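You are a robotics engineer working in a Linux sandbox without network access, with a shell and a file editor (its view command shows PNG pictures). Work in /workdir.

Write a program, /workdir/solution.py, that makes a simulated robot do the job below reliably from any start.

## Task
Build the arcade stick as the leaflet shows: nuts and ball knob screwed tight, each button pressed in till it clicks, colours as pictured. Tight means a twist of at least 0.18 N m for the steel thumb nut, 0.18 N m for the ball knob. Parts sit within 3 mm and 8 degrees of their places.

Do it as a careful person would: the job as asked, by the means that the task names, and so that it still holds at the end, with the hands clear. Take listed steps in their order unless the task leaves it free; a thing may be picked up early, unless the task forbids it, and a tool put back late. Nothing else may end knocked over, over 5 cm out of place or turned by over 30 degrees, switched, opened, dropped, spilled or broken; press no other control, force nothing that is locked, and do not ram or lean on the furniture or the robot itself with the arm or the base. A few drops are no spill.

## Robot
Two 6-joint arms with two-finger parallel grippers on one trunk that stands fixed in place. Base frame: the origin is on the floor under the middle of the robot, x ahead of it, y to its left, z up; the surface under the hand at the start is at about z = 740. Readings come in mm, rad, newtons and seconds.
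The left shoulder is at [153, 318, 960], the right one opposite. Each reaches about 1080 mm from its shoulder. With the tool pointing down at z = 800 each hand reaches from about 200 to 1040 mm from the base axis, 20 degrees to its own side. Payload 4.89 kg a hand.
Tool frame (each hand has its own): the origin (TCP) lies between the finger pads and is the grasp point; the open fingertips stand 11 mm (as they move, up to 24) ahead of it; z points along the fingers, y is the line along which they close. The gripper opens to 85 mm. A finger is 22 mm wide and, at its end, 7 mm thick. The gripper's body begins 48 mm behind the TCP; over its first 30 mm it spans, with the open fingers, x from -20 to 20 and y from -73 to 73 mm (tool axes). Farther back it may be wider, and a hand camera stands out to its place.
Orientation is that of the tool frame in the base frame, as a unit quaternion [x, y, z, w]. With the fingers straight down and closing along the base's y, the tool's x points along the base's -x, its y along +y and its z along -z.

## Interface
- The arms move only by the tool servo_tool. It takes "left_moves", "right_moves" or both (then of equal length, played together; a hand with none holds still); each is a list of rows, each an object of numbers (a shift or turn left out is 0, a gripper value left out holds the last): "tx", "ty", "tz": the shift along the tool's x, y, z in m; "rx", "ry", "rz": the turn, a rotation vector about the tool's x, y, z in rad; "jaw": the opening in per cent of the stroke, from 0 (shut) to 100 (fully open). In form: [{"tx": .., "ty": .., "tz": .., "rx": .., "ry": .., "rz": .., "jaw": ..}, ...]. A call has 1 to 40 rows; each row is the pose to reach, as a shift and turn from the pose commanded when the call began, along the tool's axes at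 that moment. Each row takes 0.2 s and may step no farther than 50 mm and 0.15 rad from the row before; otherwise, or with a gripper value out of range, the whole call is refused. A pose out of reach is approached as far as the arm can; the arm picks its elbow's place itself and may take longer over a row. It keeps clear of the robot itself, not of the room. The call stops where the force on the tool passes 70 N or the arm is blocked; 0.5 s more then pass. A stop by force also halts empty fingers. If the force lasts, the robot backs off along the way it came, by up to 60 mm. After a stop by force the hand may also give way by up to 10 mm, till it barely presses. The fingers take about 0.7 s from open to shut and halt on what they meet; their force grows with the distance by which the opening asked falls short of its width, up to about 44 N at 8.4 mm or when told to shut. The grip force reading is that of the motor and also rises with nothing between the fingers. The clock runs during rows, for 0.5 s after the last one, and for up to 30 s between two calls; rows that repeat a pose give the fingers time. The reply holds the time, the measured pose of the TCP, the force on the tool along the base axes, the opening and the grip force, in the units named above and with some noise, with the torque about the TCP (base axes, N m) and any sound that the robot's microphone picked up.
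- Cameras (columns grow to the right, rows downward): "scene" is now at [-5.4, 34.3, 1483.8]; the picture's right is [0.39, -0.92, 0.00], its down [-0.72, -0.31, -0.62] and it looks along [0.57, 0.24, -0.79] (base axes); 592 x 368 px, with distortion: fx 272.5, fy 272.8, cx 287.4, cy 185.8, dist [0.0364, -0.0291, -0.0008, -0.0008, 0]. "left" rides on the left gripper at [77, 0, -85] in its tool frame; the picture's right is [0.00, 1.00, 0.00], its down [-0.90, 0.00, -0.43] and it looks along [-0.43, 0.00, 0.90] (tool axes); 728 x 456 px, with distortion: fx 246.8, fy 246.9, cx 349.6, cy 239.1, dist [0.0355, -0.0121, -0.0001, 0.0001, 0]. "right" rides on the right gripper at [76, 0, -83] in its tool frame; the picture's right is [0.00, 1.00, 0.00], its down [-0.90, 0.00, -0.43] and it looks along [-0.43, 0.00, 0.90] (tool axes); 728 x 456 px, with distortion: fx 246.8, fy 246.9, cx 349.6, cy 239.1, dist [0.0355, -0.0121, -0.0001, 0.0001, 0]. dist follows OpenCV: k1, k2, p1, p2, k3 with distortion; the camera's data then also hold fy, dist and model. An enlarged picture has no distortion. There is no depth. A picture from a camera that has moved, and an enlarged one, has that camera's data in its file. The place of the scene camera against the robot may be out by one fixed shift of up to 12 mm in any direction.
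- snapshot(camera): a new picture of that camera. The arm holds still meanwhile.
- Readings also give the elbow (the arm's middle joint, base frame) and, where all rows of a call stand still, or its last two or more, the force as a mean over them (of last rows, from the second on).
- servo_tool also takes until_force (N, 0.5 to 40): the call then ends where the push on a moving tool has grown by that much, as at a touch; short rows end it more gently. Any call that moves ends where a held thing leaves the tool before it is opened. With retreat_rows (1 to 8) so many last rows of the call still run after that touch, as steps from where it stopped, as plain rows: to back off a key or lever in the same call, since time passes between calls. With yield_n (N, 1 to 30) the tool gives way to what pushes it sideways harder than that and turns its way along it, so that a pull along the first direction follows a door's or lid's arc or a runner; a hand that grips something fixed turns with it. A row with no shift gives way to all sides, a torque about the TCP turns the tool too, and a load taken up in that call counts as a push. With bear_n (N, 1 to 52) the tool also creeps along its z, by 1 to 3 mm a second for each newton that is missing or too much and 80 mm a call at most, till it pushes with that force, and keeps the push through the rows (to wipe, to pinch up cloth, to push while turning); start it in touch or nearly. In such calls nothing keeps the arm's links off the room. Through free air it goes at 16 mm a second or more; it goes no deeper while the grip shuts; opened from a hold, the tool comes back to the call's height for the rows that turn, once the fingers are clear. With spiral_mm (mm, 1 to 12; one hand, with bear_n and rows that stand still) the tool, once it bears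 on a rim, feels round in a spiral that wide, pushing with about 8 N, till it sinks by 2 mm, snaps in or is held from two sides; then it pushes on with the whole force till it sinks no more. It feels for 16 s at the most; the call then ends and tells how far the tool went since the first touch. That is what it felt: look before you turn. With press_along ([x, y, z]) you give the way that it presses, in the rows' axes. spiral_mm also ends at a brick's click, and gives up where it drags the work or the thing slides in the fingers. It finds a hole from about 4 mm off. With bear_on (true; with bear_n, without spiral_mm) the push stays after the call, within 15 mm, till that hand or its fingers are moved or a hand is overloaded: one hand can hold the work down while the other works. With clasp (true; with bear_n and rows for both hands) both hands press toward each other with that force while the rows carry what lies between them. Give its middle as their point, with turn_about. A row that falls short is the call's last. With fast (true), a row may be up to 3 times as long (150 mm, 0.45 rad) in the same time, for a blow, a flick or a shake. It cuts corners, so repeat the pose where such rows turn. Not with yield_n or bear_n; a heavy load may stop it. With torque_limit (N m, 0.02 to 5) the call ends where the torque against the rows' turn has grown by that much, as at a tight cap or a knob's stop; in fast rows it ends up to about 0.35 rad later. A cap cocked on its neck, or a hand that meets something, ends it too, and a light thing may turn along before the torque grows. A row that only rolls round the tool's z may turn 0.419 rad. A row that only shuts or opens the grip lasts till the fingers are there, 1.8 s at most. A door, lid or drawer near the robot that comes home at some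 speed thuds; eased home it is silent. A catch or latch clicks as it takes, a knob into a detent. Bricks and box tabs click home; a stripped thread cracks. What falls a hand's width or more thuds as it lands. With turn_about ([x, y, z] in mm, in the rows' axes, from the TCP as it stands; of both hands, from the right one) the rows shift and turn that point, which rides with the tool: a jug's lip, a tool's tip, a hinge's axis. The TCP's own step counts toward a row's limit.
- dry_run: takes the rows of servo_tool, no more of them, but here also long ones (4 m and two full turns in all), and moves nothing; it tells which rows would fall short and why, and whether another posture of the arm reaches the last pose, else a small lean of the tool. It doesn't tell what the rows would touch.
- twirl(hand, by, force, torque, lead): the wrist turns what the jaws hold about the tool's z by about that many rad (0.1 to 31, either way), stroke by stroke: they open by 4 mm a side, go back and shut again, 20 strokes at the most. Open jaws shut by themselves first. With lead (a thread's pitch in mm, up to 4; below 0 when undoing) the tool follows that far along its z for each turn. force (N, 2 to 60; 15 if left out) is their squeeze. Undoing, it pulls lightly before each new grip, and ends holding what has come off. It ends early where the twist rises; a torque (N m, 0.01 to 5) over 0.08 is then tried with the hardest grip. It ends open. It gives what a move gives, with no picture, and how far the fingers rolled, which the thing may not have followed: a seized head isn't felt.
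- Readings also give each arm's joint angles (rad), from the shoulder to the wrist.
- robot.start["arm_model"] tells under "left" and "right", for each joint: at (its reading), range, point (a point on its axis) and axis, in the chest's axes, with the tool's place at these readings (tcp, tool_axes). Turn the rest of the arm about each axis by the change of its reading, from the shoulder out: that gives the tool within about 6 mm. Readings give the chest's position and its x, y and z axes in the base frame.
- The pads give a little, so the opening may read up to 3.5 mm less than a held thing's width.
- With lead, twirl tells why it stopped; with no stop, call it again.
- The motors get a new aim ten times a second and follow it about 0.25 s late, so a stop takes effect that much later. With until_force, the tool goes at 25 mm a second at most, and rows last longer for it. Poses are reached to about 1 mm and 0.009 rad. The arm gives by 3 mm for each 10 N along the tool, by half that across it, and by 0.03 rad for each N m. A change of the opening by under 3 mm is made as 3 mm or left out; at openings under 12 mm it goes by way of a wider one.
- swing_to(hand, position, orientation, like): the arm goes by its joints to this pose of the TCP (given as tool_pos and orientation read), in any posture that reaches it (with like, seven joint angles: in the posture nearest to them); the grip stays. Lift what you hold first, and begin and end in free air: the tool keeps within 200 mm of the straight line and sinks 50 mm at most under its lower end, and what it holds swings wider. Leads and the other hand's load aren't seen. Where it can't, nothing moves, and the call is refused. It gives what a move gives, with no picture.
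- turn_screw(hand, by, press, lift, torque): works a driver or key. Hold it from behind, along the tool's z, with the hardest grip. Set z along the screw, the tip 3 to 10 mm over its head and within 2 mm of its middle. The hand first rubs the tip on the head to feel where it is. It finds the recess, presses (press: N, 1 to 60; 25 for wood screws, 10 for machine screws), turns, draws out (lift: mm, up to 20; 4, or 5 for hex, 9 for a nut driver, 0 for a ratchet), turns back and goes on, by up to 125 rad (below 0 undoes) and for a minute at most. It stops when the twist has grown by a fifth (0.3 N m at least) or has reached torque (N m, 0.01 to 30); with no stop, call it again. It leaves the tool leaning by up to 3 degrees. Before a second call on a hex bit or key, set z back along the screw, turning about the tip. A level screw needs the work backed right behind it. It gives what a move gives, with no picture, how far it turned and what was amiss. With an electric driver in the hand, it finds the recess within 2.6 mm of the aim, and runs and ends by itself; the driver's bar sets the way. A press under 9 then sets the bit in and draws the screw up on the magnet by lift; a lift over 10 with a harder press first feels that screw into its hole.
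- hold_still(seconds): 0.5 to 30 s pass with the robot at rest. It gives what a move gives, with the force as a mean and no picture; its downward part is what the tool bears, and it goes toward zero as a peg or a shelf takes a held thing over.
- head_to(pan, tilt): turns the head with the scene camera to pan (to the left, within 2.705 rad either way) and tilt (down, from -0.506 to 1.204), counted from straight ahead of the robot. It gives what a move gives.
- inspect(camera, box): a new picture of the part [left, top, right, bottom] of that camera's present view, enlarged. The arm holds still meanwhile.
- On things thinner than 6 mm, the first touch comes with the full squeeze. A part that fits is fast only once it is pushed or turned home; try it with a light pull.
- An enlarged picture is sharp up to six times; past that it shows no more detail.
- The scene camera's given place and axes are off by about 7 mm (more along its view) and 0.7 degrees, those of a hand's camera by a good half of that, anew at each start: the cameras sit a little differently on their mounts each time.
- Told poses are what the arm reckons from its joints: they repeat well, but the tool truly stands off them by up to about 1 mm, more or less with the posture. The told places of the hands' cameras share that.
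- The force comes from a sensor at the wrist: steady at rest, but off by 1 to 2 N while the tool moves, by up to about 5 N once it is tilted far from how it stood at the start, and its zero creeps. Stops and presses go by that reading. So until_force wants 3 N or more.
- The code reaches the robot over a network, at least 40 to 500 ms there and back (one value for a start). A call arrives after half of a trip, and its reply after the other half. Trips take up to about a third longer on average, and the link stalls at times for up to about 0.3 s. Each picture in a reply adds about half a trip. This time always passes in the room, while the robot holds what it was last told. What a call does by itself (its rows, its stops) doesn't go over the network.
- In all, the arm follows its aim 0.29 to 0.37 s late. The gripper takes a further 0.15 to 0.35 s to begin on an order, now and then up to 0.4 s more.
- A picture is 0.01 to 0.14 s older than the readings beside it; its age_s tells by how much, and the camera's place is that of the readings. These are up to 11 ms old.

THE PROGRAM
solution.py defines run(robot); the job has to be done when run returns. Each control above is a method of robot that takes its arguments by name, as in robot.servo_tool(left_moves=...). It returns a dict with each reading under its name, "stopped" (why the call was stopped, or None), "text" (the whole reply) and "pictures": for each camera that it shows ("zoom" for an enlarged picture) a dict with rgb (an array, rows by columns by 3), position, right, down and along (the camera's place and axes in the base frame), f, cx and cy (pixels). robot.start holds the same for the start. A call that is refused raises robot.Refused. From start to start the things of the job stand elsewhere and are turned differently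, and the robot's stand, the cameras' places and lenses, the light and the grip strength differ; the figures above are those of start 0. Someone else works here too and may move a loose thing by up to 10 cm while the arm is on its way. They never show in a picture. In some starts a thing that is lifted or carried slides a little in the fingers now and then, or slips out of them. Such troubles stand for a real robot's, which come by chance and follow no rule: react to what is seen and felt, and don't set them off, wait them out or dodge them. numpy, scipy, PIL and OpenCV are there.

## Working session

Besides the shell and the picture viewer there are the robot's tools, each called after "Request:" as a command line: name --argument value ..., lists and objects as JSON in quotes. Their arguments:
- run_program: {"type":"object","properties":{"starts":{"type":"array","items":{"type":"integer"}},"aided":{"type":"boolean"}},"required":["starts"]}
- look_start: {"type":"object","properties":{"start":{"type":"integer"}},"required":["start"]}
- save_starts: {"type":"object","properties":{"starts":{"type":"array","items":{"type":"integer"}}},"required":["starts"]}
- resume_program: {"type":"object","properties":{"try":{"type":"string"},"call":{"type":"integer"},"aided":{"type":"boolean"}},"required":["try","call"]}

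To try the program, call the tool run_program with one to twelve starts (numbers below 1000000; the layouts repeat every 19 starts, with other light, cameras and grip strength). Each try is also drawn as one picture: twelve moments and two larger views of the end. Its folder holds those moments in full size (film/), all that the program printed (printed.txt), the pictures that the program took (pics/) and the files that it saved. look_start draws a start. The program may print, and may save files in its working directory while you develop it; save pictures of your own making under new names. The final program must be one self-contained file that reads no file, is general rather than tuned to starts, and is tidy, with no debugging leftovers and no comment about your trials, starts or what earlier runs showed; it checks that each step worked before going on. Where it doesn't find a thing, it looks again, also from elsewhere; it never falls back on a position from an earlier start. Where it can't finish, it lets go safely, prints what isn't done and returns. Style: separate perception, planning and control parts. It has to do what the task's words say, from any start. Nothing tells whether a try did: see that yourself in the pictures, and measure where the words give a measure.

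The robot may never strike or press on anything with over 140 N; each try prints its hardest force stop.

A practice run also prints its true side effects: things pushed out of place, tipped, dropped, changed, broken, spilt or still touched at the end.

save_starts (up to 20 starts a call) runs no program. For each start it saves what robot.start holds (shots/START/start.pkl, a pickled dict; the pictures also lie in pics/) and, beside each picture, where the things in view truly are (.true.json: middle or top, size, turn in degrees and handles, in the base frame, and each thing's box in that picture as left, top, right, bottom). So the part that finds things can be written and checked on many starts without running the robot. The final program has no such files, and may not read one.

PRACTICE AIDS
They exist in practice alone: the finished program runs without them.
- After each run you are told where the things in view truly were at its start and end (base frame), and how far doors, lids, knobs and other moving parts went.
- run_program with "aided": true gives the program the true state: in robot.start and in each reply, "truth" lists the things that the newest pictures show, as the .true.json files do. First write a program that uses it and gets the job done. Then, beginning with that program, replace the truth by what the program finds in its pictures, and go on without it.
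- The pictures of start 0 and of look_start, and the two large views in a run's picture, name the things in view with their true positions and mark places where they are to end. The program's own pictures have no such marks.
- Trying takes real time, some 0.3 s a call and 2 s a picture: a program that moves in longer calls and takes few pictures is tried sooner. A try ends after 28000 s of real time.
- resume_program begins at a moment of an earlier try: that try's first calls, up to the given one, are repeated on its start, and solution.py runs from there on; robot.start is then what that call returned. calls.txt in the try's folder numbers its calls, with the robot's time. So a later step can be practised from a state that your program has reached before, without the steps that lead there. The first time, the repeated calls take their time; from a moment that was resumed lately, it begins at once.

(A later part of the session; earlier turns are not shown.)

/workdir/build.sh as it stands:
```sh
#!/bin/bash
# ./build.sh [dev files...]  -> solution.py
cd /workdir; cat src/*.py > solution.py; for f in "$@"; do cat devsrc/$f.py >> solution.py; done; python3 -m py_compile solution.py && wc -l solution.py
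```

```bash
cd /workdir && cat src/30_plan.py src/40_arm.py
```

```text
# ======================================================================================================================
# Planning: what the arm can reach, what is in its way, and the poses to look, take and put from
# ======================================================================================================================

DOWN = np.diag([-1.0, 1.0, -1.0])
CAMERA = np.array([77.0, 0, -85])
LOOK = np.array([-np.sin(8 * DEG), 0, np.cos(8 * DEG)])
APPROACH, RELEASE, STEEPEST = 50.0, 6.0, 62 * DEG


def tool_axes(yaw, lean=np.zeros(3)):
    """Fingers down, the camera on the side away from yaw, and then leant by a rotation vector."""
    return turn(lean) @ turn(UP * yaw) @ DOWN


def yaw_and_lean(tool):
    lean = swing(-UP, tool[:3, 2])
    return yaw_of(turn(-lean) @ tool[:3, :3] @ DOWN), lean


def leg(start, goal, long_way=False, step=45.0, turn_step=0.125):
    """Evenly spaced poses from just after start up to goal."""
    (yaw0, lean0), (yaw1, lean1) = yaw_and_lean(start), yaw_and_lean(goal)
    spin = wrapped(yaw1 - yaw0)
    spin -= long_way * np.sign(spin) * 2 * np.pi
    shift = goal[:3, 3] - start[:3, 3]
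    count = int(max(1, np.ceil(norm(shift) / step), np.ceil((abs(spin) + norm(lean1 - lean0)) / turn_step)))
    return [pose(start[:3, 3] + shift * s, tool_axes(yaw0 + spin * s, lean0 + (lean1 - lean0) * s)) for s in np.arange(1, count + 1) / count]


def hand_points(opening):
    """Points on the hand in the tool frame, and the room that each of them needs."""
    fingers = np.vstack([box_surface(low, high, 6 if i < 4 else 10) for i, (low, high) in enumerate(finger_boxes(opening))])
    bulk = np.vstack([box_surface(low, high, 20) for low, high in (
        ((-20, -73, -100), (20, 73, -42)), ((-55, -17, -120), (-30, 17, -83)), ((30, -15, -115), (97, 15, -83)))])
    return np.vstack([fingers, bulk]), np.concatenate([np.zeros(len(fingers)), np.full(len(bulk), 5.0)])


def ways_to_hold(kind, hold, put_tilt):
    """Yields a price and the part's pose in the tool frame, for each way the pads can hold it and still put it down at that tilt."""
    tip, (points, needs) = fingertip(hold.width), hand_points(hold.width)
    side = UP * np.linspace(-hold.span, hold.span, 7)[:, None]
    for pitch in [0] if put_tilt is None else [pitch for pitch in range(-165, 180, 15) if abs(abs(pitch) - put_tilt) * DEG < STEEPEST]:
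        rotation = turn(EY * pitch * DEG) @ DOWN
        lean = (pitch - np.sign(pitch) * (put_tilt or 0)) * DEG
        up = turn(EY * lean) @ -UP
        for share, aside in ((share, aside) for share in (1, 0.6, 0.3, 0) for aside in ((0, -3.5, 3.5) if pitch else (0,))):
            contact = np.array([aside, 0, tip - share * hold.depth])
            frame = pose(contact - rotation[:, 2] * hold.height, rotation)
            x, _, z = (contact + side @ rotation.T).T
            inset = np.sort(np.clip(np.minimum(11 - abs(x), tip - z), 0, 4.5))[-3:].mean()
            footroom = (points @ up - needs).min() - (apply(frame, kind.shape.hull) @ up).min()
            if inset > 1.1 and (put_tilt is None or footroom > 0.25):
                yield 0.5 * (4.5 - inset) + 0.3 * (1 - share) + 0.03 * abs(aside) + 3 * (1 - np.cos(lean)) + 0.3 * (put_tilt is not None and footroom < 1.2), frame


class Kinematics:
    """An arm whose shoulder turns about the vertical and carries a plane two-link chain with an offset wrist."""

    ELBOW_RANGE, TWIST_LIMIT = (0.25, 2.85), 2.97
    RADII = np.array([40, 44, 46, 48, 46, 46, 52, 48, 52, 50, 48, 48, 48, 50, 52, 70, 70]) + 12.0

    def __init__(self, model, chest):
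        points, axes = np.array(model["point"]) + chest, np.array(model["axis"])
        self.shoulder = points[0]
        self.upper_offset, self.fore_offset, self.hand_offset = (points[[1, 4, 5]] - self.shoulder) @ axes[1]
        self.upper, self.fore = norm(np.cross(points[3] - points[1], axes[1])), norm(points[4] - points[3])
        self.link = (points[6] - points[5]) @ axes[5]
        self.hand = (np.array(model["tcp"]) + chest - points[5]) @ -axes[6]

    def solve(self, tools, margin=0.0):
        """For each tool pose: whether it is in reach, the last joint's angle, and the centres of spheres that cover the arm."""
        tcp, x, y, z = (tools[:, :3, i] for i in (3, 0, 1, 2))
        hub = tcp - self.hand * z
        out = hub - self.shoulder
        bearing = np.arctan2(out[:, 1], out[:, 0]) - np.arcsin(np.clip(self.hand_offset / norm(out[:, :2]), -1, 1))
        ahead = np.stack([np.cos(bearing), np.sin(bearing), 0 * bearing], 1)
        side = np.cross(UP, ahead)
        link = unit(np.cross(z, side))
        inner = hub - self.link * link
        reach, rise = ((inner - self.shoulder) * ahead).sum(1), inner[:, 2] - self.shoulder[2]
        bend = np.arccos(np.clip((reach ** 2 + rise ** 2 - self.upper ** 2 - self.fore ** 2) / (2 * self.upper * self.fore), -1, 1))
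        lift = np.arctan2(reach, rise) - np.arctan2(self.fore * np.sin(bend), self.upper + self.fore * np.cos(bend))
        twist = np.arctan2(-(y * link).sum(1), -(x * link).sum(1))
        elbow = self.shoulder + self.upper * (np.sin(lift)[:, None] * ahead + np.cos(lift)[:, None] * UP) + self.fore_offset * side
        wrist = inner + (self.fore_offset - self.hand_offset) * side
        forearm = [wrist + (elbow - wrist) * share for share in (0.15, 0.3, 0.45, 0.6, 0.8)]
        centres = np.stack([tcp - z * back for back in (115, 150, 190, 242, 280)]
                           + [(hub + inner) / 2, inner, (inner + wrist) / 2, wrist, wrist + 25 * side] + forearm
                           + [elbow, elbow + (self.upper_offset - self.fore_offset) * side], 1)
        ends = np.stack([tcp + 85 * x - 99 * z, tcp - 60 * z, tcp], 1)
        folded = (norm(ends[:, :, None] - centres[:, None, 8:]) - self.RADII[8:] < np.array([[20], [60], [40]]) + 60 * margin).any((1, 2))
        reached = ((bend > self.ELBOW_RANGE[0] + margin) & (bend < self.ELBOW_RANGE[1] - margin) & (abs(twist) < self.TWIST_LIMIT - margin)
                   & (reach > 50 + 200 * margin) & (abs((z * side).sum(1)) < 0.94 - margin / 2) & (z[:, 2] < -0.25) & ~folded)
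        return reached, twist, centres


class Room:
    """What stands on and around the table. The fixed things are measured from the middle of the board."""

    WALL_AHEAD, WALL_LEFT, MAT = 380.0, 580.0, np.array([[-384.0, -585.0], [359.0, 564.0]])
    SILL, CLUTTER = ((330, -410, 810), (500, 320, 870)), ((-400, -1500, 700), (400, -570, 800))
    LEAFLET_FOOT, LEAFLET_DEPTH, LEAFLET_TOP = (172.0, 0, -7.5), 165.0, 262.0
    GROUND_GIVE = 1.5

    def __init__(self, board, case):
        self.board, self.case = board, case
        self.leaflet, self.leaflet_doubt = board @ pose(self.LEAFLET_FOOT), np.array([25.0, 100.0])
        self.loose, self.fitted = [], []

    def on_board(self, points):
        """The points as measured from the middle of the board, with their true heights."""
        return apply(inverse(self.board), points) + UP * self.board[2, 3]

    def ground(self, points):
        local = self.on_board(points)
        return np.where((abs(local[..., :2]) < BOARD.box[1, :2]).all(-1), BOARD_Z, TABLE_Z)

    def ground_distance(self, points):
        return np.minimum(points[..., 2] - TABLE_Z, box_distance(apply(inverse(self.board), points), BOARD.box[0] - 50 * UP, BOARD.box[1]))

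    def leaflet_distance(self, points):
        x, y, z = np.moveaxis(apply(inverse(self.leaflet), points), -1, 0)
        face = (x + self.leaflet_doubt[0]) * SHEET_ON_FOOT[0, 2] + z * SHEET_ON_FOOT[2, 2]
        return np.max([face, abs(y) - SHEET.box[1, 1] - self.leaflet_doubt[1], z - self.LEAFLET_TOP], 0)

    def leaflet_points(self):
        """Points that fill the space of the leaflet and its prop."""
        slope = SHEET_ON_FOOT[0, 0] / SHEET_ON_FOOT[2, 0]
        return apply(self.leaflet, [(x, y, z) for z in np.linspace(-5, self.LEAFLET_TOP, 12) for x in (slope * z, self.LEAFLET_DEPTH)
                                    for y in np.linspace(-1, 1, 9) * SHEET.box[1, 1]])

    def case_solids(self):
        return ([(CASE, self.case)] + [(STUD, self.case @ pose((*stud, 0))) for stud in STUDS]
                + [(place.kind.shape, self.case @ place.frame) for place in self.fitted])

    def distance(self, points, ignore=None, horizon=30.0, ground=True):
        """How far each point is from the nearest solid, up to a horizon."""
        flat = points.reshape(-1, 3)
        local = self.on_board(flat)
        gaps = np.min([self.leaflet_distance(flat), self.WALL_AHEAD - local[:, 0], self.WALL_LEFT - local[:, 1], box_distance(local, *self.SILL),
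                       box_distance(local, *self.CLUTTER)] + [self.ground_distance(flat) + self.GROUND_GIVE] * ground, 0)
        low = np.flatnonzero(flat[:, 2] < self.case[2, 3] + 80 + horizon)
        for shape, frame in self.case_solids() + [(t.kind.shape, t.frame) for t in self.loose if t is not ignore]:
            near = low[norm(flat[low] - frame[:3, 3]) < np.hypot(shape.radius, shape.height) + horizon]
            if len(near):
                gaps[near] = np.minimum(gaps[near], shape.distance(apply(inverse(frame), flat[near])))
        return np.minimum(gaps, horizon).reshape(points.shape[:-1])

    def screen(self):
        """The case as something that blocks the view."""
        return self.case, CASE.box - [15 * UP, UP]

    def hides(self, points, eye):
        frame, box = self.screen()
        return behind_box(apply(inverse(frame), points), apply(inverse(frame), eye), *box)


@dataclass
class Grip:
    """A way to take a part: the tool's pose and the opening on the way there, and the tilt to put it down at if it cannot be fitted so."""
    tool: np.ndarray
    hold: Hold
    opening: float
    cost: float
    put_tilt: float = None


class Planner:
    """Chooses poses and paths for the working arm."""

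    def __init__(self, kinematics, room):
        self.kinematics, self.room = kinematics, room

    def clearance(self, tools, opening, load=None, ignore=None, margin=0.12):
        """For each tool pose the least gap between the room and the arm with what it holds; minus infinity out of reach."""
        tools = np.asarray(tools)
        reached, _, centres = self.kinematics.solve(tools, margin)
        gaps = np.full(len(tools), -np.inf)
        points, needs = hand_points(opening)
        if load is not None:
            points, needs = np.vstack([points, apply(load.frame, load.kind.shape.hull)]), np.pad(needs, (0, len(load.kind.shape.hull)))
        if reached.any():
            world = points @ tools[reached, :3, :3].transpose(0, 2, 1) + tools[reached, None, :3, 3]
            gaps[reached] = np.minimum((self.room.distance(world, ignore) - needs).min(1),
                                       (self.room.distance(centres[reached], ignore, 110) - self.kinematics.RADII).min(1))
        return gaps

    def effort(self, start, tools):
        """A rough measure of the time from one pose to others."""
        tools = np.asarray(tools)
        twists = self.kinematics.solve(np.concatenate([[start], tools]))[1]
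        return norm(tools[:, :3, 3] - start[:3, 3]) / 2000 + abs(twists[1:] - twists[0]) / 12

    def route(self, start, goal, opening, load=None):
        """Poses that lead from start to goal, as low and as straight as the room allows."""
        ends = np.clip(self.clearance([start, goal], opening, load, margin=-0.1), -8, None)
        top, centre = max(start[2, 3], goal[2, 3]), self.kinematics.shoulder + 430 * EX
        for rise, pull in ((None, 0), (0, 0), (30, 0), (70, 0), (130, 0), (70, 120), (150, 120), (230, 0), (230, 200)):
            stops = [start, goal] if rise is None else [
                shifted(end, UP * (top + rise - end[2, 3]) + pull * unit((centre - end[:3, 3]) * [1, 1, 0])) for end in (start, goal)]
            for long_way in (False, True):
                legs = [(start, stops[0], False), (*stops, long_way), (stops[1], goal, False)]
                legs = [(a, b, way) for a, b, way in legs if not np.allclose(a, b, atol=1e-3)] or [(start, goal, False)]
                fine = np.array([p for a, b, way in legs for p in leg(a, b, way, 20)])
                reached, twists, _ = self.kinematics.solve(np.concatenate([[start], fine]))
                if not reached[1:].all() or (abs(np.diff(twists)) > 0.6).any():
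                    continue
                wanted = np.min([np.full(len(fine), 16)] + [gap + 0.2 * norm(fine[:, :3, 3] - end[:3, 3]) for gap, end in zip(ends, (start, goal))], 0)
                if (self.clearance(fine, opening, load, margin=0) > wanted - 0.5).all():
                    return [p for a, b, way in legs for p in leg(a, b, way)]
        raise Trouble("there is no clear path for the hand")

    def viewpoint(self, start, target, distance, sight=UP, yaw=None, opening=60):
        """A tool pose whose camera sees the target from about that direction, and with about that yaw."""
        base = swing(UP, sight)
        leans = [np.zeros(3)] + [heading(a * np.pi / 4) * tilt * DEG for tilt in (13, 26, 40) for a in range(8)]
        yaws = np.arange(12) * np.pi / 6 + (yaw_and_lean(start)[0] if yaw is None else yaw)
        rotations = np.array([turn(base) @ turn(lean) for lean in leans])[:, None] @ np.array([tool_axes(y) for y in yaws])
        rotations = rotations.reshape(-1, 3, 3)
        tools = np.array([pose(target - rotation @ (CAMERA + distance * LOOK), rotation) for rotation in rotations])
        costs = np.repeat(norm(np.array(leans)), len(yaws)) * 2 + self.effort(start, tools)
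        if yaw is not None:
            costs += np.tile(abs(wrapped(yaws - yaw)), len(leans))
        for batch in np.array_split(np.argsort(costs), 10):
            for tool in tools[batch][self.clearance(tools[batch], opening) > 20]:
                if not self.room.hides(target[None], apply(tool, CAMERA))[0]:
                    return tool
        raise Trouble("there is no place to look from")

    def grips(self, start, thing, put_tilt):
        """The best few ways to take a part that is to be put down at that tilt or, with None, to be fitted."""
        kind, axis = thing.kind, thing.frame[:3, 2]
        base = pose(thing.frame[:3, 3], turn(swing(UP, axis)) @ turn(UP * (np.arctan2(axis[1], axis[0]) if thing.tilt > DEG else yaw_of(thing.frame))))
        spins, options = np.array([base @ level((0, 0, 0), a * np.pi / 12) for a in range(24)]), []
        for hold in kind.holds[:1] if put_tilt is None else kind.holds:
            for price, frame in ways_to_hold(kind, hold, put_tilt):
                tools = spins @ inverse(frame)
                tools = tools[(tools[:, 2, 2] < -np.cos(STEEPEST)) & self.kinematics.solve(tools, 0.12)[0]]
                costs = price + self.effort(start, tools) + 3 * (1 + tools[:, 2, 2])
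                options += [Grip(tool, hold, hold.width, cost, put_tilt) for tool, cost in zip(tools, costs)]
        found, least = [], Room.GROUND_GIVE + 0.1
        for grip in sorted(options, key=lambda grip: grip.cost)[:1500]:
            if len(found) >= 8 and grip.cost > sorted(other.cost for other in found)[7]:
                break
            if self.clearance([grip.tool], grip.hold.width + 4)[0] < least:
                continue
            path = [along(grip.tool, -back) for back in (0, 10, 25, APPROACH)]
            hidden = self.room.hides(thing.middle[None] - 8 * UP, apply(path[-1], CAMERA))[0]
            for spare, price in ((16, 0), (8, 0.3), (4.5, 0.9)):
                gaps = self.clearance(path, grip.hold.width + spare, ignore=thing)
                if gaps.min() > least:
                    found.append(replace(grip, opening=grip.hold.width + spare, cost=grip.cost + price + hidden + 1.5 * max(1 - gaps.min() / 7, 0)))
                    break
        return sorted(found, key=lambda grip: grip.cost)[:8]

    def pick(self, start, thing, place=None):
        """How to take a part: so that it can be fitted in its place at once, or else so that it can be put down in a better way."""
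        kind, tilt = thing.kind, thing.tilt / DEG
        if place is not None and tilt < (30 if kind is not BALL else 1):
            for grip in self.grips(start, thing, None):
                if self.seat(grip.tool, held(thing, grip.tool), grip.hold, place) is not None:
                    return grip
        lying_tilt = 90 if kind is BALL else next((t for t in stable_tilts(kind) if 80 < t < 100), None)
        for put_tilt in [0] * (tilt < 115) + [lying_tilt] * (lying_tilt is not None and tilt > 40):
            for grip in self.grips(start, thing, put_tilt):
                if self.put_down(grip.tool, held(thing, grip.tool), grip.hold, put_tilt, thing) is not None:
                    return grip
        raise Trouble(f"the {kind.name} lies where the fingers cannot take it")

    def spots(self, kind, near, ignore):
        """Free level spots that are handy for the arm, the best first."""
        local = np.stack(np.meshgrid(np.arange(-260, 131, 20.0), np.arange(-440, 441, 20.0), [0.0]), -1).reshape(-1, 3)
        points = apply(self.room.board, local)
        points[:, 2] = self.room.ground(points)
        gaps = self.room.distance(points + 15 * UP, ignore, 160, ground=False) - kind.shape.radius
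        steps = abs(box_distance(local[:, :2], *BOARD.box[:, :2])) - min(kind.shape.radius, 32)
        reach = norm((points - self.kinematics.shoulder)[:, :2])
        costs = np.maximum(abs(reach - 560) - 110, 0) / 150 + norm(points - near) / 600 - np.minimum(gaps, 90) / 60 - np.minimum(steps, 45) / 60
        return points[[i for i in np.argsort(costs) if gaps[i] > 25 and steps[i] > 8]]

    def put_down(self, start, load, hold, tilt, ignore=None, least=Room.GROUND_GIVE):
        """The tool pose that lays the held part on a free spot at that tilt, with that least gap to the hand, or None."""
        shape = load.kind.shape
        rotations = np.array(lying([tilt], 12, range(0, 360, 15)))
        rotations = rotations[(rotations @ load.frame[:3, :3].T)[:, 2, 2] < -np.cos(STEEPEST + 8 * DEG)]
        for spot in self.spots(load.kind, start[:3, 3], ignore)[:60:5] if len(rotations) else ():
            tools = np.array([pose(spot - r @ shape.middle - UP * ((shape.hull - shape.middle) @ r[2]).min(), r) for r in rotations]) @ inverse(load.frame)
            gaps = np.min([self.clearance(tools, hold.width, ignore=ignore)]
                          + [self.clearance([along(tool, -back) for tool in tools], hold.width + 14, ignore=ignore) for back in (0, APPROACH)], 0)
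            if gaps.max() > least:
                costs = self.effort(start, tools) + 3 * (1 + tools[:, 2, 2]) + np.clip(1 - gaps / 10, 0, 2) + 99 * (gaps <= least)
                return tools[np.argmin(costs)]
        return None

    def seat(self, start, load, hold, place, keep_yaw=False):
        """The tool pose that has the held part as deep in its place as the fingers can go, or None."""
        goal = self.room.case @ place.frame
        spins = np.array([0, np.pi]) if place.kind is LEVER else yaw_of(inverse(goal) @ start @ load.frame) + np.arange(24) * np.pi / 12
        tools = np.array([goal @ level((0, 0, 0), spin) @ inverse(load.frame) for spin in spins])
        if keep_yaw:
            tools = tools[[np.argmax(tools[:, :3, 0] @ start[:3, 0])]]
        rises = np.arange(0, place.caught - place.z - 1, 1.5)
        options = np.array([shifted(tool, goal[:3, 2] * rise) for tool in tools for rise in rises])
        above = self.clearance([shifted(tool, goal[:3, 2] * (place.entry - place.z + 25)) for tool in tools], hold.width, margin=0.12 * (not keep_yaw))
        gaps = np.minimum(self.clearance(options, hold.width + RELEASE, margin=0.12 * (not keep_yaw)), np.repeat(above, len(rises)))
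        off_panel = norm(apply(inverse(self.room.case), options[:, :3, 3] + options[:, :3, 0] * CAMERA[0])[:, :2])
        costs = np.tile(rises, len(tools)) / 8 + 1.5 * np.clip(1 - gaps / 4, 0, 1) + self.effort(start, options) + off_panel / 300
        return options[np.argmin(costs + 99 * (gaps < 1))] if gaps.max() >= 1 else None


def held(thing, tool):
    """A part as it sits in the fingers."""
    return Thing(thing.kind, inverse(tool) @ thing.frame)


def gripped(thing, tool, hold):
    """A part as it sits in the fingers once the pads have centred it and laid its side flat."""
    frame = held(thing, tool).frame
    contact = apply(frame, UP * hold.height)
    if thing.kind is not BALL:
        frame = turned_about(frame, swing(frame[:3, 2], frame[:3, 2] * [1, 0, 1]), contact)
    return Thing(thing.kind, shifted(frame, -contact[1] * EY))


# ======================================================================================================================
# Control: moving one arm and taking pictures with its camera
# ======================================================================================================================

STROKE, SQUEEZE, PITCH = 85.0, 5.0, 1.0


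class Arm:
    """One arm, with its latest readings."""

    def __init__(self, robot, side):
        self.robot, self.side, self.clicks = robot, side, 0
        self.note(robot.start)
        picture = robot.start["pictures"][side]
        self.mount, self.fix = inverse(self.tool) @ told_camera(picture), np.eye(4)
        self.focal, self.centre = float(picture["f"]), np.array([picture["cx"], picture["cy"]], float)
        self.picture_size = np.array(picture["rgb"].shape[1::-1])

    def note(self, reply):
        read = lambda name: np.array(reply[f"{self.side}_{name}"], float)
        self.tool = pose(read("tool_pos"), Rotation.from_quat(read("orientation")).as_matrix())
        self.opening, self.force, self.stopped = float(read("grip_width")), read("wrist_force"), reply["stopped"]
        self.twist = float(read("joint angles")[6])
        self.clicks += any(line.startswith("heard") and "snap" in line for line in reply["text"].splitlines())

    def servo(self, rows, **options):
        """Plays rows, and tells whether all of them ran."""
        self.note(self.robot.servo_tool(**{f"{self.side}_moves": rows}, **options))
        return not self.stopped

    def follow(self, poses, opening=None, **options):
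        """Moves the tool through closely spaced poses, and tells whether it got to the end."""
        while len(poses):
            rows = []
            for goal in poses[:40]:
                step = inverse(self.tool) @ goal
                if rows and norm(rotvec_of(step)) > 2.0:
                    break
                rows.append(dict(zip(("tx", "ty", "tz", "rx", "ry", "rz"), map(float, [*step[:3, 3] / 1000, *rotvec_of(step)]))))
            if opening is not None:
                rows[0]["jaw"] = 100 * opening / STROKE
            if not self.servo(rows, **options):
                return False
            poses = poses[len(rows):]
            if len(poses):
                poses = leg(self.tool, poses[0]) + list(poses[1:])
        return True

    def is_at(self, goal, tolerance):
        step = inverse(self.tool) @ goal
        return norm(step[:3, 3]) < tolerance and norm(rotvec_of(step)) < 0.006 + tolerance / 200

    def move(self, goal, tolerance=3.0, opening=None):
        """A straight move through free air, repeated for what is left till the tool is there."""
        for _ in range(3):
            if not self.follow(leg(self.tool, goal), opening):
                raise Trouble(self.stopped)
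            if self.is_at(goal, tolerance):
                return
        if not self.is_at(goal, max(tolerance, 2.0)):
            raise Trouble("the hand did not get where it was sent")

    def feel(self, goal, force, step=4.0, **options):
        """A slow straight move that ends at a touch. Tells how far from the goal it ended."""
        self.follow(leg(self.tool, goal, step=step), until_force=force, **options)
        return float(norm(goal[:3, 3] - self.tool[:3, 3]))

    def set_opening(self, opening):
        self.servo([{"jaw": 100 * float(np.clip(opening, 0, STROKE)) / STROKE}])

    def holds(self, width):
        return abs(self.opening - width) < SQUEEZE / 2

    def bear(self, force, direction, **options):
        """Pushes with a steady force for a moment."""
        self.servo([{"tz": 0.0}] * 10, bear_n=force, press_along=list(map(float, direction @ self.tool[:3, :3])), **options)

    def twirl(self, radians, torque):
        """Turns the screw part between the fingers along its thread. Tells how far it should have gone, and whether the twist reached that torque."""
        reply = self.robot.twirl(hand=self.side, by=float(radians), torque=torque, lead=PITCH * float(np.sign(radians)))
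        self.note(reply)
        return PITCH * abs(float(reply["fingers rolled"])) / (2 * np.pi), "rose to the torque" in (self.stopped or "")

    def picture(self, centre, half_height):
        """An undistorted picture of that part of the camera's view."""
        half = np.minimum(max(half_height, self.picture_size[1] / 12) * self.picture_size / self.picture_size[1], self.picture_size / 2)
        centre = np.clip(centre, half, self.picture_size - half)
        box = [int(round(edge)) for edge in (*(centre - half), *(centre + half))]
        return View(self.robot.inspect(camera=self.side, box=box)["pictures"]["zoom"], self.mount, self.fix, self.opening)

    def whole_view(self):
        return self.picture(self.picture_size / 2, self.picture_size[1] / 2)

    def wide_view(self):
        """All that the camera sees above the fingers."""
        half_height = (self.centre[1] + 20) / 2
        return self.picture(np.array([self.centre[0], half_height]), half_height)

    def close_view(self, point, radius):
        local = apply(inverse(self.tool @ self.mount @ self.fix), point)
        return self.picture(self.centre + self.focal * local[:2] / local[2], self.focal * radius / local[2])
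```

```bash
cd /workdir && cat src/50_job.py; cat devsrc/record.py dev.py
```

```text
class Hand:
    """The working arm in the room: it gets about, and takes and puts parts."""

    OPEN = 60.0

    def __init__(self, arm, planner):
        self.arm, self.planner, self.room = arm, planner, planner.room
        self.load = self.hold = None

    def travel(self, goal, opening=None, tolerance=3.0):
        """Goes to a pose in free air, around what is in the way."""
        widest = self.arm.opening if opening is None else max(opening, self.arm.opening)
        if not self.arm.follow(self.planner.route(self.arm.tool, goal, widest, self.load), opening):
            raise Trouble(self.arm.stopped)
        if not self.arm.is_at(goal, tolerance):
            self.arm.move(goal, tolerance)
        self.check_load()

    def check_load(self):
        if self.load is not None and not self.arm.holds(self.hold.width):
            raise Trouble(f"the {self.load.kind.name} is not between the fingers")

    def take(self, thing, grip):
        """Goes down from the approach pose, grips the part and lifts it."""
        arm = self.arm
        self.travel(along(grip.tool, -APPROACH), grip.opening, 1.0)
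        if arm.feel(grip.tool, 5) > 3:
            raise Trouble(f"the fingers met something on their way to the {thing.kind.name}")
        arm.set_opening(grip.hold.width - SQUEEZE)
        self.load, self.hold = gripped(thing, arm.tool, grip.hold), grip.hold
        self.room.loose.remove(thing)
        self.check_load()
        arm.move(shifted(arm.tool, UP * max(self.room.case[2, 3] + 20 - thing.frame[2, 3], 40)), 5)
        self.check_load()

    def release(self, spare):
        """Opens the fingers, and gives the part as it was let go."""
        thing = Thing(self.load.kind, self.arm.tool @ self.load.frame)
        self.load = None
        self.arm.set_opening(self.hold.width + spare)
        return thing

    def back_off(self, distance=APPROACH):
        self.arm.move(along(self.arm.tool, -distance), 5)

    def put_down(self, tilt):
        """Lays the held part on a free spot of the table, at that tilt."""
        as_held = Thing(self.load.kind, self.arm.tool @ self.load.frame).tilt / DEG
        for tilt, least in ((tilt, Room.GROUND_GIVE), (tilt, -2), (as_held, -4)):
            tool = self.planner.put_down(self.arm.tool, self.load, self.hold, tilt, least=least)
            if tool is not None:
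                break
        else:
            raise Lost(f"there is no room to put the {self.load.kind.name} down")
        self.travel(shifted(tool, 45 * UP))
        if self.arm.feel(shifted(tool, 5 * UP), 4) < 2:
            self.arm.feel(shifted(tool, -4 * UP), 3, step=1.0)
        self.check_load()
        self.room.loose.append(self.release(14))
        self.back_off()


# ======================================================================================================================
# The job: finding out how things stand
# ======================================================================================================================

def park(robot, side):
    """Takes an arm that is not needed out of the way."""
    arm = Arm(robot, side)
    shoulder = np.array(robot.start["arm_model"][side]["point"][0]) + robot.start["chest position"]
    arm.move(pose(shoulder + [340, 90 * np.sign(shoulder[1]), 150], arm.tool[:3, :3]), 10)


def overview(arm, shoulder):
    """Finds the board and the case from high above. Gives the room and the picture."""
    for x, y in ((390, 80), (300, 80), (480, 80), (390, 200), (390, -40)):
        arm.move(pose(shoulder + [x, y, 260], tool_axes(0)), 10, STROKE)
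        view = arm.whole_view()
        board, case = find_board(view), find_case(view)
        if board is not None and case is not None:
            return Room(board, case), view
    raise Trouble("the case and the board were not found")


class Scout:
    """Takes the hand's camera about and keeps the knowledge of the room up to date."""

    NEAR_BOARD, WHOLE_MAT = ((-200, -500), (200, 480)), ((-360, -560), (320, 540))

    def __init__(self, hand):
        self.hand, self.arm, self.planner, self.room = hand, hand.arm, hand.planner, hand.room
        self.misses = []

    def screened(self, view):
        view.screens = [self.room.screen()]
        return view

    def look(self, target, distance, sight=UP, yaw=None):
        self.hand.travel(self.planner.viewpoint(self.arm.tool, target, distance, sight, yaw), None if self.hand.load else Hand.OPEN, 10)
        return self.arm.wide_view()

    def get_acquainted(self, first_view):
        """Measures the camera's place on the hand, the case, the board and the leaflet, and maps the parts."""
        arm, room, views, mounts = self.arm, self.room, [], []
        for yaw, tilt, distance in ((-110, 25, 220), (-60, 0, 280), (-20, 35, 200), (30, 0, 190), (70, 30, 240), (130, 10, 220)):
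            views.append(self.look(room.case[:3, 3], distance, heading(yaw * DEG + np.pi, tilt * DEG), yaw * DEG))
            mounts.append(inverse(arm.tool) @ views[-1].told)
        arm.mount = pose(np.mean(mounts, 0)[:3, 3], Rotation.from_matrix(np.array(mounts)[:, :3, :3]).mean().as_matrix())
        arm.fix, room.case = calibrate(views, room.case)
        for view in [first_view] + views:
            self.screened(view).camera = view.told @ arm.fix
        room.board = refine_board([first_view] + views, room.board)
        room.leaflet = room.board @ pose(Room.LEAFLET_FOOT)
        leaflet_view = self.screened(self.look(apply(room.board, [200, 0, 120]), 330, heading(np.pi, 0.9), 0))
        leaflet = find_leaflet([first_view, leaflet_view], room.leaflet)
        if leaflet is not None:
            room.leaflet, room.leaflet_doubt = leaflet, np.array([2.0, 2.0])
        self.survey(*self.NEAR_BOARD)

    def survey(self, low, high, sight=UP):
        """Maps the parts on a stretch of the table, given from the middle of the board."""
        room = self.room
        x, y = np.meshgrid(np.arange(low[0], high[0] + 1, 20), np.arange(low[1], high[1] + 1, 20))
        cells = apply(room.board, np.stack([x.ravel(), y.ravel(), 0 * x.ravel()], 1))
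        cells[:, 2] = room.ground(cells) + 12
        cells = cells[(CASE.distance(apply(inverse(room.case), cells)) > 12) & (room.leaflet_distance(cells) > 8)]
        while len(cells):
            patch = cells[(abs(cells - cells[0]) < (210, 290, 50)).all(1)]
            target = patch[np.argmin(norm(patch - patch.mean(0)))]
            done = norm(cells - target) < 50
            with suppress(Trouble):
                view = self.screened(self.look(target, 310, sight, yaw=0))
                room.loose = Finder(view, room).revised(room.loose)
                done |= (unit(view.eye - cells)[:, 2] > 0.7) & view.shows(cells, 40)
            cells = cells[~done]

    def examine(self, rough, sight):
        """Has a close look at a thing and what lies around it. Gives the picture's finder and the new sightings."""
        if rough.kind is BALL and rough.tilt > 30 * DEG:
            sight = unit(UP * 0.9 - rough.frame[:3, 2])
        finder = Finder(self.screened(self.look(rough.middle, 270 if rough.kind is LEVER else 220, sight)), self.room)
        known, rough.trust = self.room.loose, 0.0
        self.room.loose = finder.revised(known, near=rough.middle, within=120)
        return finder, [thing for thing in self.room.loose if thing not in known]

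    def is_doubtful(self, thing):
        needed = sum(place.kind is thing.kind for place in LEAFLET) - sum(place.kind is thing.kind for place in self.room.fitted)
        return thing.kind is not STAND and (thing.trust < 0.5 or sum(other.kind is thing.kind for other in self.room.loose) > needed)

    def awkwardness(self, thing, kind):
        return (10 * (thing.kind is not kind) + 2 * sum(norm(thing.middle - miss) < 30 for miss in self.misses)
                + (thing.tilt > 10 * DEG) - thing.trust + norm(thing.middle - self.arm.tool[:3, 3]) / 1000)

    def locate(self, kind):
        """Finds a part of this kind, looking ever wider and from other sides. Gives it with the finder of its close picture."""
        for area, yaw, tilt in ((None, 0, 0), (None, 0, 25), (self.NEAR_BOARD, 90, 20), (self.WHOLE_MAT, 0, 0), (self.WHOLE_MAT, -90, 20)):
            sight, examined = heading(yaw * DEG + np.pi, tilt * DEG), []
            if area is not None:
                self.survey(*area, sight)
            while True:
                candidates = [thing for thing in self.room.loose if (thing.kind is kind or self.is_doubtful(thing))
                              and all(norm(thing.middle - point) > 15 for point in examined)]
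                if not candidates:
                    break
                rough = min(candidates, key=lambda thing: self.awkwardness(thing, kind))
                examined.append(rough.middle)
                with suppress(Trouble):
                    finder, sightings = self.examine(rough, sight)
                    for thing in sightings:
                        if thing.kind is kind and norm(thing.middle - rough.middle) < 30:
                            return thing, finder
        raise Lost(f"no {kind.name} was found")

    def second_look(self, thing, finder):
        """Checks a part from where the hand is now, and puts the result in the map."""
        view = self.screened(self.arm.close_view(thing.middle, 85 if thing.kind is LEVER else 60))
        seen = confirm(thing, [finder, Finder(view, self.room)])
        if seen is None:
            raise Trouble(f"the {thing.kind.name} is not as it was seen")
        self.room.loose[self.room.loose.index(thing)] = seen
        if seen.kind is not thing.kind:
            raise Trouble(f"what looked like a {thing.kind.name} is a {seen.kind.name}")
        return seen

    def masked(self, view, but=None):
        """The picture without what the held part and the fitted parts cover."""
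        view, load = copy.copy(view), self.hand.load
        solids = [(place.kind.shape, self.room.case @ place.frame) for place in self.room.fitted if place.kind is not but]
        for shape, frame in solids + ([(load.kind.shape, view.tool @ load.frame)] if load else []):
            view.blind = view.blind | view.covered_by(shape, frame, 1.5)
        return view

    def track_case(self, view):
        """Brings the case's pose up to date, and tells whether the picture shows it where it was."""
        views = [self.masked(view)]
        case = fit(CASE, self.room.case, views, (4, 2.5, 1.5, 1, 0.7), (2, 2, 1), (0.005, 0.005, 0.01), self.room.case[:3, :3])
        if support_of(CASE, case, views) < 0.45:
            return False
        self.room.case = case
        return True

    def find_case_again(self):
        for distance, yaw in ((400, 0), (420, 90), (420, -90)):
            self.look(self.room.case[:3, 3], distance, yaw=yaw * DEG)
            view = self.arm.whole_view()
            self.room.case = next(case for case in (find_case(view), self.room.case) if case is not None)
            if self.track_case(view):
                return
        raise Lost("the case is not where it was")

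    def measure(self, place, view):
        """How a picture shows a part that should sit in its place: its pose in the panel's frame, or None."""
        case, shape, views = self.room.case, place.kind.shape, [self.masked(view, place.kind)]
        frame = fit(shape, case @ place.frame, views, (2, 1.2, 0.7, 0.5), (0.6, 0.6, 0.1), (0.002, 0.002, 0.02), case[:3, :3])
        return inverse(case) @ frame if support_of(shape, frame, views) > 0.3 else None


# ======================================================================================================================
# The job: building the stick
# ======================================================================================================================

class Builder:
    """Fits the parts one by one."""

    HOVER, THREAD, TORQUE, TRIES = 35.0, 6.0, 0.3, 6

    def __init__(self, hand, scout):
        self.hand, self.scout, self.arm, self.planner, self.room = hand, scout, hand.arm, hand.planner, hand.room

    def add(self, place):
        """Fetches a part, sets it in its place and makes it fast; starts afresh when a step goes wrong."""
        for _ in range(self.TRIES):
            try:
                self.fetch(place)
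                aimed = self.set_in(place)
                break
            except Trouble as trouble:
                print(f"{place.kind.name}: {trouble}")
                self.recover()
        else:
            raise Lost(f"the {place.kind.name} could not be set in its place")
        if place.kind in BUTTONS:
            self.press_home(aimed)
        elif place.kind in (NUT, BALL):
            self.screw_tight(aimed)
        self.room.fitted.append(place)
        self.hand.back_off(35)

    def fetch(self, place):
        """Ends with a part in the fingers that can go in that place. One that lies badly is set upright first."""
        for _ in range(5):
            thing, finder = self.scout.locate(place.kind)
            self.scout.misses.append(thing.middle)
            grip = self.planner.pick(self.arm.tool, thing, place)
            self.hand.travel(along(grip.tool, -APPROACH), grip.opening)
            thing = self.scout.second_look(thing, finder)
            grip = self.planner.pick(self.arm.tool, thing, place)
            self.hand.take(thing, grip)
            self.scout.misses.pop()
            if thing.kind is WASHER and thing.frame[2, 3] > BOARD_Z + STAND_TOP / 2:
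                self.room.loose.append(Thing(STAND, shifted(thing.frame, -STAND_TOP * UP), trust=1.0))
            if grip.put_tilt is None:
                return
            self.hand.put_down(grip.put_tilt)
        raise Trouble("it does not stay upright")

    def foot_height(self, tool):
        return (inverse(self.room.case) @ tool @ self.hand.load.frame)[2, 3]

    def seat(self, place, height=None, keep_yaw=True):
        """The tool pose that has the held part over its place: with its foot at that height, or else as deep as it can go."""
        tool = self.planner.seat(self.arm.tool, self.hand.load, self.hand.hold, place, keep_yaw)
        if tool is None:
            raise Trouble("it cannot be set in as it is held")
        return tool if height is None else shifted(tool, self.room.case[:3, 2] * (height - self.foot_height(tool)))

    def aim(self, place):
        """Hovers over the place and measures both it and the held part in one picture. Gives the place as it truly is."""
        hand, scout = self.hand, self.scout
        for _ in range(3):
            hand.travel(self.seat(place, place.entry + self.HOVER, False))
            hand.load = fit_in_fingers(hand.load, self.arm.close_view(apply(self.arm.tool, hand.load.middle), 1.3 * place.kind.shape.radius + 15))
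            view = self.arm.wide_view()
            if scout.track_case(view):
                lever = scout.measure(LEAFLET[0], view) if place.kind in (SLEEVE, WASHER, BALL) else None
                return place if lever is None else replace(place, x=lever[0, 3], y=lever[1, 3])
            scout.find_case_again()
        raise Trouble("its place was not seen")

    def set_in(self, place):
        """Lowers the held part into its place and lets go. Gives the place as it truly is."""
        arm, hand = self.arm, self.hand
        for _ in range(2):
            aimed = self.aim(place)
            goal, normal = self.seat(aimed), self.room.case[:3, 2]
            arm.move(shifted(goal, normal * (place.entry + 4 - self.foot_height(goal))), 0.3)
            arm.feel(goal, 10, step=1.5)
            hand.check_load()
            if self.foot_height(arm.tool) > place.caught:
                arm.bear(10, -normal, spiral_mm=4)
                hand.check_load()
            height = self.foot_height(arm.tool)
            if height < place.caught:
                hand.release(RELEASE)
                return aimed
            arm.move(shifted(arm.tool, normal * (place.entry + 20 - height)))
        raise Trouble("it did not go into its place")

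    def in_line(self, place, height):
        """The tool pose on the axis of a place, turned as the tool is now, with the TCP at that height over the panel."""
        rotation = turn(swing(self.arm.tool[:3, 2], -self.room.case[:3, 2])) @ self.arm.tool[:3, :3]
        return pose(apply(self.room.case, (place.x, place.y, height)), rotation)

    def touch(self, place):
        """Feels for the top of a part on the case with the shut fingertips. Tells how far it stands over its seat."""
        arm, top = self.arm, place.z + place.kind.shape.height + fingertip(0)
        arm.move(self.in_line(place, top + 16))
        arm.set_opening(0)
        if arm.feel(self.in_line(place, top + 5), 4, step=3) < 1.5:
            arm.feel(self.in_line(place, top - 4), 4, step=1)
        return apply(inverse(self.room.case), arm.tool[:3, 3])[2] - top

    def press_home(self, place):
        """Presses a button in till it clicks."""
        clicks = self.arm.clicks
        if self.touch(place) < -2.5:
            raise Lost(f"the {place.kind.name} is not in its hole")
        for force in (25, 35, 44, 52):
            self.arm.bear(force, -self.room.case[:3, 2])
            if self.arm.clicks > clicks:
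                return
        raise Lost(f"the {place.kind.name} did not click")

    def screw_tight(self, place):
        """Turns a nut or the ball down its thread till it sits on its seat and takes the torque."""
        arm, hold, left = self.arm, place.kind.holds[0], self.THREAD
        for _ in range(6):
            arm.move(self.in_line(place, place.z + left + hold.height - hold.depth + 1.5 + fingertip(hold.width)), 0.4)
            gone, tight = arm.twirl(31, self.TORQUE)
            left = max(left - gone, 0)
            if tight:
                left = self.touch(place)
                if left < 2.5:
                    return
                self.hand.back_off(8)
                arm.set_opening(hold.width + 10)
        raise Lost(f"the {place.kind.name} is not tight")

    def recover(self):
        """Gets the hand clear and empty after a step that went wrong."""
        hand, arm = self.hand, self.arm
        if hand.load is not None and not arm.holds(hand.hold.width):
            thing = hand.release(14)
            self.room.loose.append(Thing(thing.kind, level([*thing.middle[:2], self.room.ground(thing.middle)])))
        if self.planner.clearance([arm.tool], arm.opening, hand.load, margin=-1)[0] < 15:
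            with suppress(Trouble):
                hand.back_off() if hand.load is None else arm.move(shifted(arm.tool, APPROACH * UP), 5)
        while hand.load is not None:
            try:
                hand.put_down(0)
            except Trouble as trouble:
                print(trouble)
                if hand.load is not None and arm.holds(hand.hold.width):
                    raise Lost(f"the {hand.load.kind.name} could not be put down") from trouble
                self.recover()


def run(robot):
    park(robot, "right")
    arm = Arm(robot, "left")
    kinematics = Kinematics(robot.start["arm_model"]["left"], np.array(robot.start["chest position"]))
    room, view = overview(arm, kinematics.shoulder)
    hand = Hand(arm, Planner(kinematics, room))
    scout = Scout(hand)
    scout.get_acquainted(view)
    builder = Builder(hand, scout)
    for place in LEAFLET:
        builder.add(place)
    hand.back_off(60)


# ---------------- development recorder ----------------
import pickle, time, traceback, functools
np.set_printoptions(precision=1, suppress=True, linewidth=170)
REC = dict(views=[], calls=[], tag='', truth=None, clock=0, log=[], hand=None)
class Spy:
    def __init__(s, robot): s._r = robot; s.start = robot.start; s.Refused = robot.Refused; REC['truth'] = robot.start.get('truth')
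    def __getattr__(s, name):
        def call(**kw):
            r = getattr(s._r, name)(**kw)
            if r.get('truth') is not None: REC['truth'] = r['truth']
            REC['clock'] = r.get('clock', REC['clock'])
            REC['calls'].append((name, kw, {k: v for k, v in r.items() if k not in ('pictures', 'truth')}))
            for line in r['text'].splitlines():
                if line.startswith('heard') or 'left the' in line: log('   ', line[:150])
            return r
        return call
def plain(t): return None if t is None else (t.kind.name, t.frame, t.score, t.trust)
def snapshot():
    h = REC['hand']
    if h is None: return None
    room = h.room
    return dict(board=room.board, case=room.case, leaflet=room.leaflet, doubt=room.leaflet_doubt, loose=[plain(t) for t in room.loose], load=plain(h.load),
                fitted=[LEAFLET.index(p) for p in room.fitted])
_picture = Arm.picture
def picture(self, *a):
    v = _picture(self, *a); v.index = len(REC['views'])
    REC['views'].append(dict(tag=REC['tag'], told=v.told, tool=self.tool, mount=self.mount, fix=self.fix, f=v.f, centre=v.centre, opening=v.opening,
        truth=REC['truth'], clock=REC['clock'], call=len(REC['calls']), caller=[f.name for f in traceback.extract_stack()[:-1] if f.name != 'traced'][-6:], room=snapshot()))
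    return v
Arm.picture = picture
def dump():
    pickle.dump({k: v for k, v in REC.items() if k != 'hand'}, open('rec.pkl', 'wb')); open('log.txt', 'w').write('\n'.join(REC['log']))
def log(*a):
    REC['log'].append('[%d s c%d p%d] ' % (REC['clock'], len(REC['calls']), len(REC['views'])) + ' '.join(map(str, a)))
_print = print
def print(*a):
    log('PRINT', *a); _print(REC['log'][-1][:200])
def show(x):
    if isinstance(x, Thing): return f'<{x.kind.name} {x.middle} t{x.tilt / DEG:.0f} s{x.score:.2f} tr{x.trust:.2f}>'
    if isinstance(x, Place): return f'<place {x.kind.name} {x.x:.2f} {x.y:.2f}>'
    if isinstance(x, Grip): return f'<grip w{x.hold.width} o{x.opening:.0f} lean{angle(x.tool[:3, 2], -UP) / DEG:.0f} c{x.cost:.1f} put{x.put_tilt}>'
    if isinstance(x, Kind): return x.name
    if isinstance(x, np.ndarray): return str(x[:3, 3]) if x.shape == (4, 4) else str(x)
    if isinstance(x, (tuple, list)): return '(' + ' '.join(show(y) for y in x) + ')'
    if isinstance(x, float): return f'{x:.2f}'
    return str(x) if isinstance(x, (int, str, bool, np.bool_, type(None))) else '.'
def trace(owner, name, extra=lambda *a: ''):
    f = globals()[name] if owner is None else getattr(owner, name)
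    def traced(*a, **k):
        t = time.process_time()
        try: r = f(*a, **k)
        except Exception as e: log(name, show(a[owner is not None:]), 'RAISED', repr(e)[:200]); raise
        log(name, show(a[owner is not None:]), k or '', '->', show(r), extra(*a), 'cpu %.1f' % (time.process_time() - t) if time.process_time() - t > 1 else ''); return r
    globals().__setitem__(name, traced) if owner is None else setattr(owner, name, traced)
def armstate(arm, *a): return f'at {arm.tool[:3, 3]} F{arm.force} w{arm.opening} q{arm.twist:.2f} {(arm.stopped or "")[:90]} ' + ' '.join(l for l in REC['calls'][-1][2]['text'].splitlines() if l.split(':')[0] in ('fingers rolled', 'strokes') or 'touch' in l)
for _n in ('feel', 'bear', 'twirl', 'set_opening'): trace(Arm, _n, armstate)
for _n in ('examine', 'locate', 'second_look', 'measure', 'find_case_again'): trace(Scout, _n)
trace(Scout, 'survey', lambda s, *a: ' '.join(f'{k.name[:5]}{sum(t.kind is k for t in s.room.loose)}' for k in KINDS + (UNKNOWN,)))
trace(Scout, 'track_case', lambda s, v: f'{np.round(s.room.case[:3, 3], 2).tolist()} yaw {yaw_of(s.room.case) / DEG:.2f} tilt {angle(s.room.case[:3, 2], UP) / DEG:.2f} sup {support_of(CASE, s.room.case, [s.masked(v)]):.2f}')
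trace(Planner, 'pick'); trace(Hand, 'put_down'); trace(None, 'fit_in_fingers')
for _n in ('set_in', 'recover', 'touch'): trace(Builder, _n)
_init = Hand.__init__
def init(self, *a): _init(self, *a); REC['hand'] = self
Hand.__init__ = init
_add = Builder.add
def add(self, place): REC['tag'] = '%d %s' % (LEAFLET.index(place), place.kind.name); log('=====', REC['tag']); _add(self, place); dump()
Builder.add = add
_run = run
def run(robot):
    try: _run(Spy(robot))
    except Exception as e: log(traceback.format_exc()); print('FAILED', repr(e))
    finally: print('end', len(REC['hand'].room.fitted) if REC['hand'] else None); dump()
import glob,pickle,sys,time
import numpy as np
np.set_printoptions(precision=2,suppress=True,linewidth=170)
for _f in sorted(glob.glob('/workdir/src/*.py')): exec(compile(open(_f).read(),_f,'exec'))
def overlay(view,items,crop=None):
    im=(255*(view.rgb/255.)**0.7).astype('u1').copy()
    for shape,frame in items:
        P,_=visible_outline(shape,frame,view)
        for q in view.project(P): cv2.circle(im,tuple(int(round(x*4)) for x in q),5,(255,0,255),-1,cv2.LINE_AA,2)
    return im
def sheet(ims,out='/workdir/tmp/a.png',cols=3,w=500):
    h=int(w*456/728); cells=[]
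    for im in ims:
        s=min(w/im.shape[1],h/im.shape[0]); r=cv2.resize(im,(int(im.shape[1]*s),int(im.shape[0]*s)),interpolation=cv2.INTER_AREA)
        c=np.zeros((h,w,3),'u1'); c[:r.shape[0],:r.shape[1]]=r if r.ndim==3 else r[...,None]; cells.append(c)
    while len(cells)%cols: cells.append(cells[0]*0)
    cv2.imwrite(out,np.vstack([np.hstack(cells[i:i+cols]) for i in range(0,len(cells),cols)])[...,::-1])
def label(im,text,at=(4,20),s=0.6):
    cv2.putText(im,text,(int(at[0]),int(at[1])),0,s,(0,0,0),3); cv2.putText(im,text,(int(at[0]),int(at[1])),0,s,(255,255,0),1); return im
def undistorted(p):
    K=np.array([[p['f'],0,p['cx']],[0,p['fy'],p['cy']],[0,0,1]]); q=dict(p); q['rgb']=cv2.undistort(p['rgb'],K,np.array(p['dist'])); return q
KN={'lever unit':LEVER,'shaft sleeve':SLEEVE,'dust washer':WASHER,'steel thumb nut':NUT,'ball knob':BALL,'small white button':WHITE,'blue arcade button':BLUE,'red arcade button':RED,'yellow arcade button':YELLOW,'green arcade button':GREEN}
KN.update({k.name:k for k in KINDS})
KN['something']=UNKNOWN; KN['washer stand']=STAND
def unplain(t): return t and Thing(KN[t[0]],t[1],t[2],0,t[3] if len(t)>3 else 0)
class Run:
    def __init__(s,name):
        s.name=name; s.rec=pickle.load(open(f'/workdir/runs/{name}/rec.pkl','rb')); s.meta=s.rec['views']
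        s.files=sorted(glob.glob(f'/workdir/runs/{name}/pics/*_zoom.png'),key=lambda f:int(f.split('/')[-1].split('_')[0]))[-len(s.meta):]
    def view(s,i,final=False):
        m=s.meta[i]; c=s.meta[-1] if final else m; T=m['told']
        v=View(dict(position=T[:3,3],right=T[:3,0],down=T[:3,1],along=T[:3,2],f=m['f'],cx=m['centre'][0],cy=m['centre'][1],rgb=cv2.imread(s.files[i])[...,::-1].copy()),c['mount'],c['fix'],m['opening'])
        v.meta=m; return v
    def room(s,i):
        r=s.meta[i]['room']; room=Room(r['board'],r['case']); room.loose=[unplain(t) for t in r['loose']]; room.fitted=[LEAFLET[k] for k in r['fitted']]
        if 'leaflet' in r: room.leaflet,room.leaflet_doubt=r['leaflet'],r['doubt']
        return room
    def load(s,i): return unplain(s.meta[i]['room']['load'])
    def called(s,name): return [i for i,m in enumerate(s.meta) if name in m['caller']]
    def tagged(s,t): return [i for i,m in enumerate(s.meta) if m['tag'].startswith(t)]
R10=[f'010_start{s}' for s in (0,2,5,7,8,10,11,12,13,15,16,17)]

def room10(r):
    """refined room for run 010 recordings"""
    import os
    f=f'/workdir/tmp/room_{r.name}.pkl'
    if not os.path.exists(f):
        case=r.meta[-1]['room']['case']; V=[r.view(i,True) for i in range(7)]
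        for w in V: w.screens=[(case,CASE.box-[[0,0,15],[0,0,1]])]
        b=refine_board(V,r.meta[-1]['room']['board']); l=find_leaflet([V[0],r.view(7,True)],Room(b,case).leaflet); print(r.name,Room(b,case).on_board(l[:3,3]),yaw_of(l)/DEG)
        pickle.dump((b,case,l),open(f,'wb'))
    b,case,l=pickle.load(open(f,'rb')); room=Room(b,case); room.leaflet=l; room.leaflet_doubt=np.array([2.,2.]); return room
```

```bash
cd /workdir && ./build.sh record
```

```text
1880 solution.py
```

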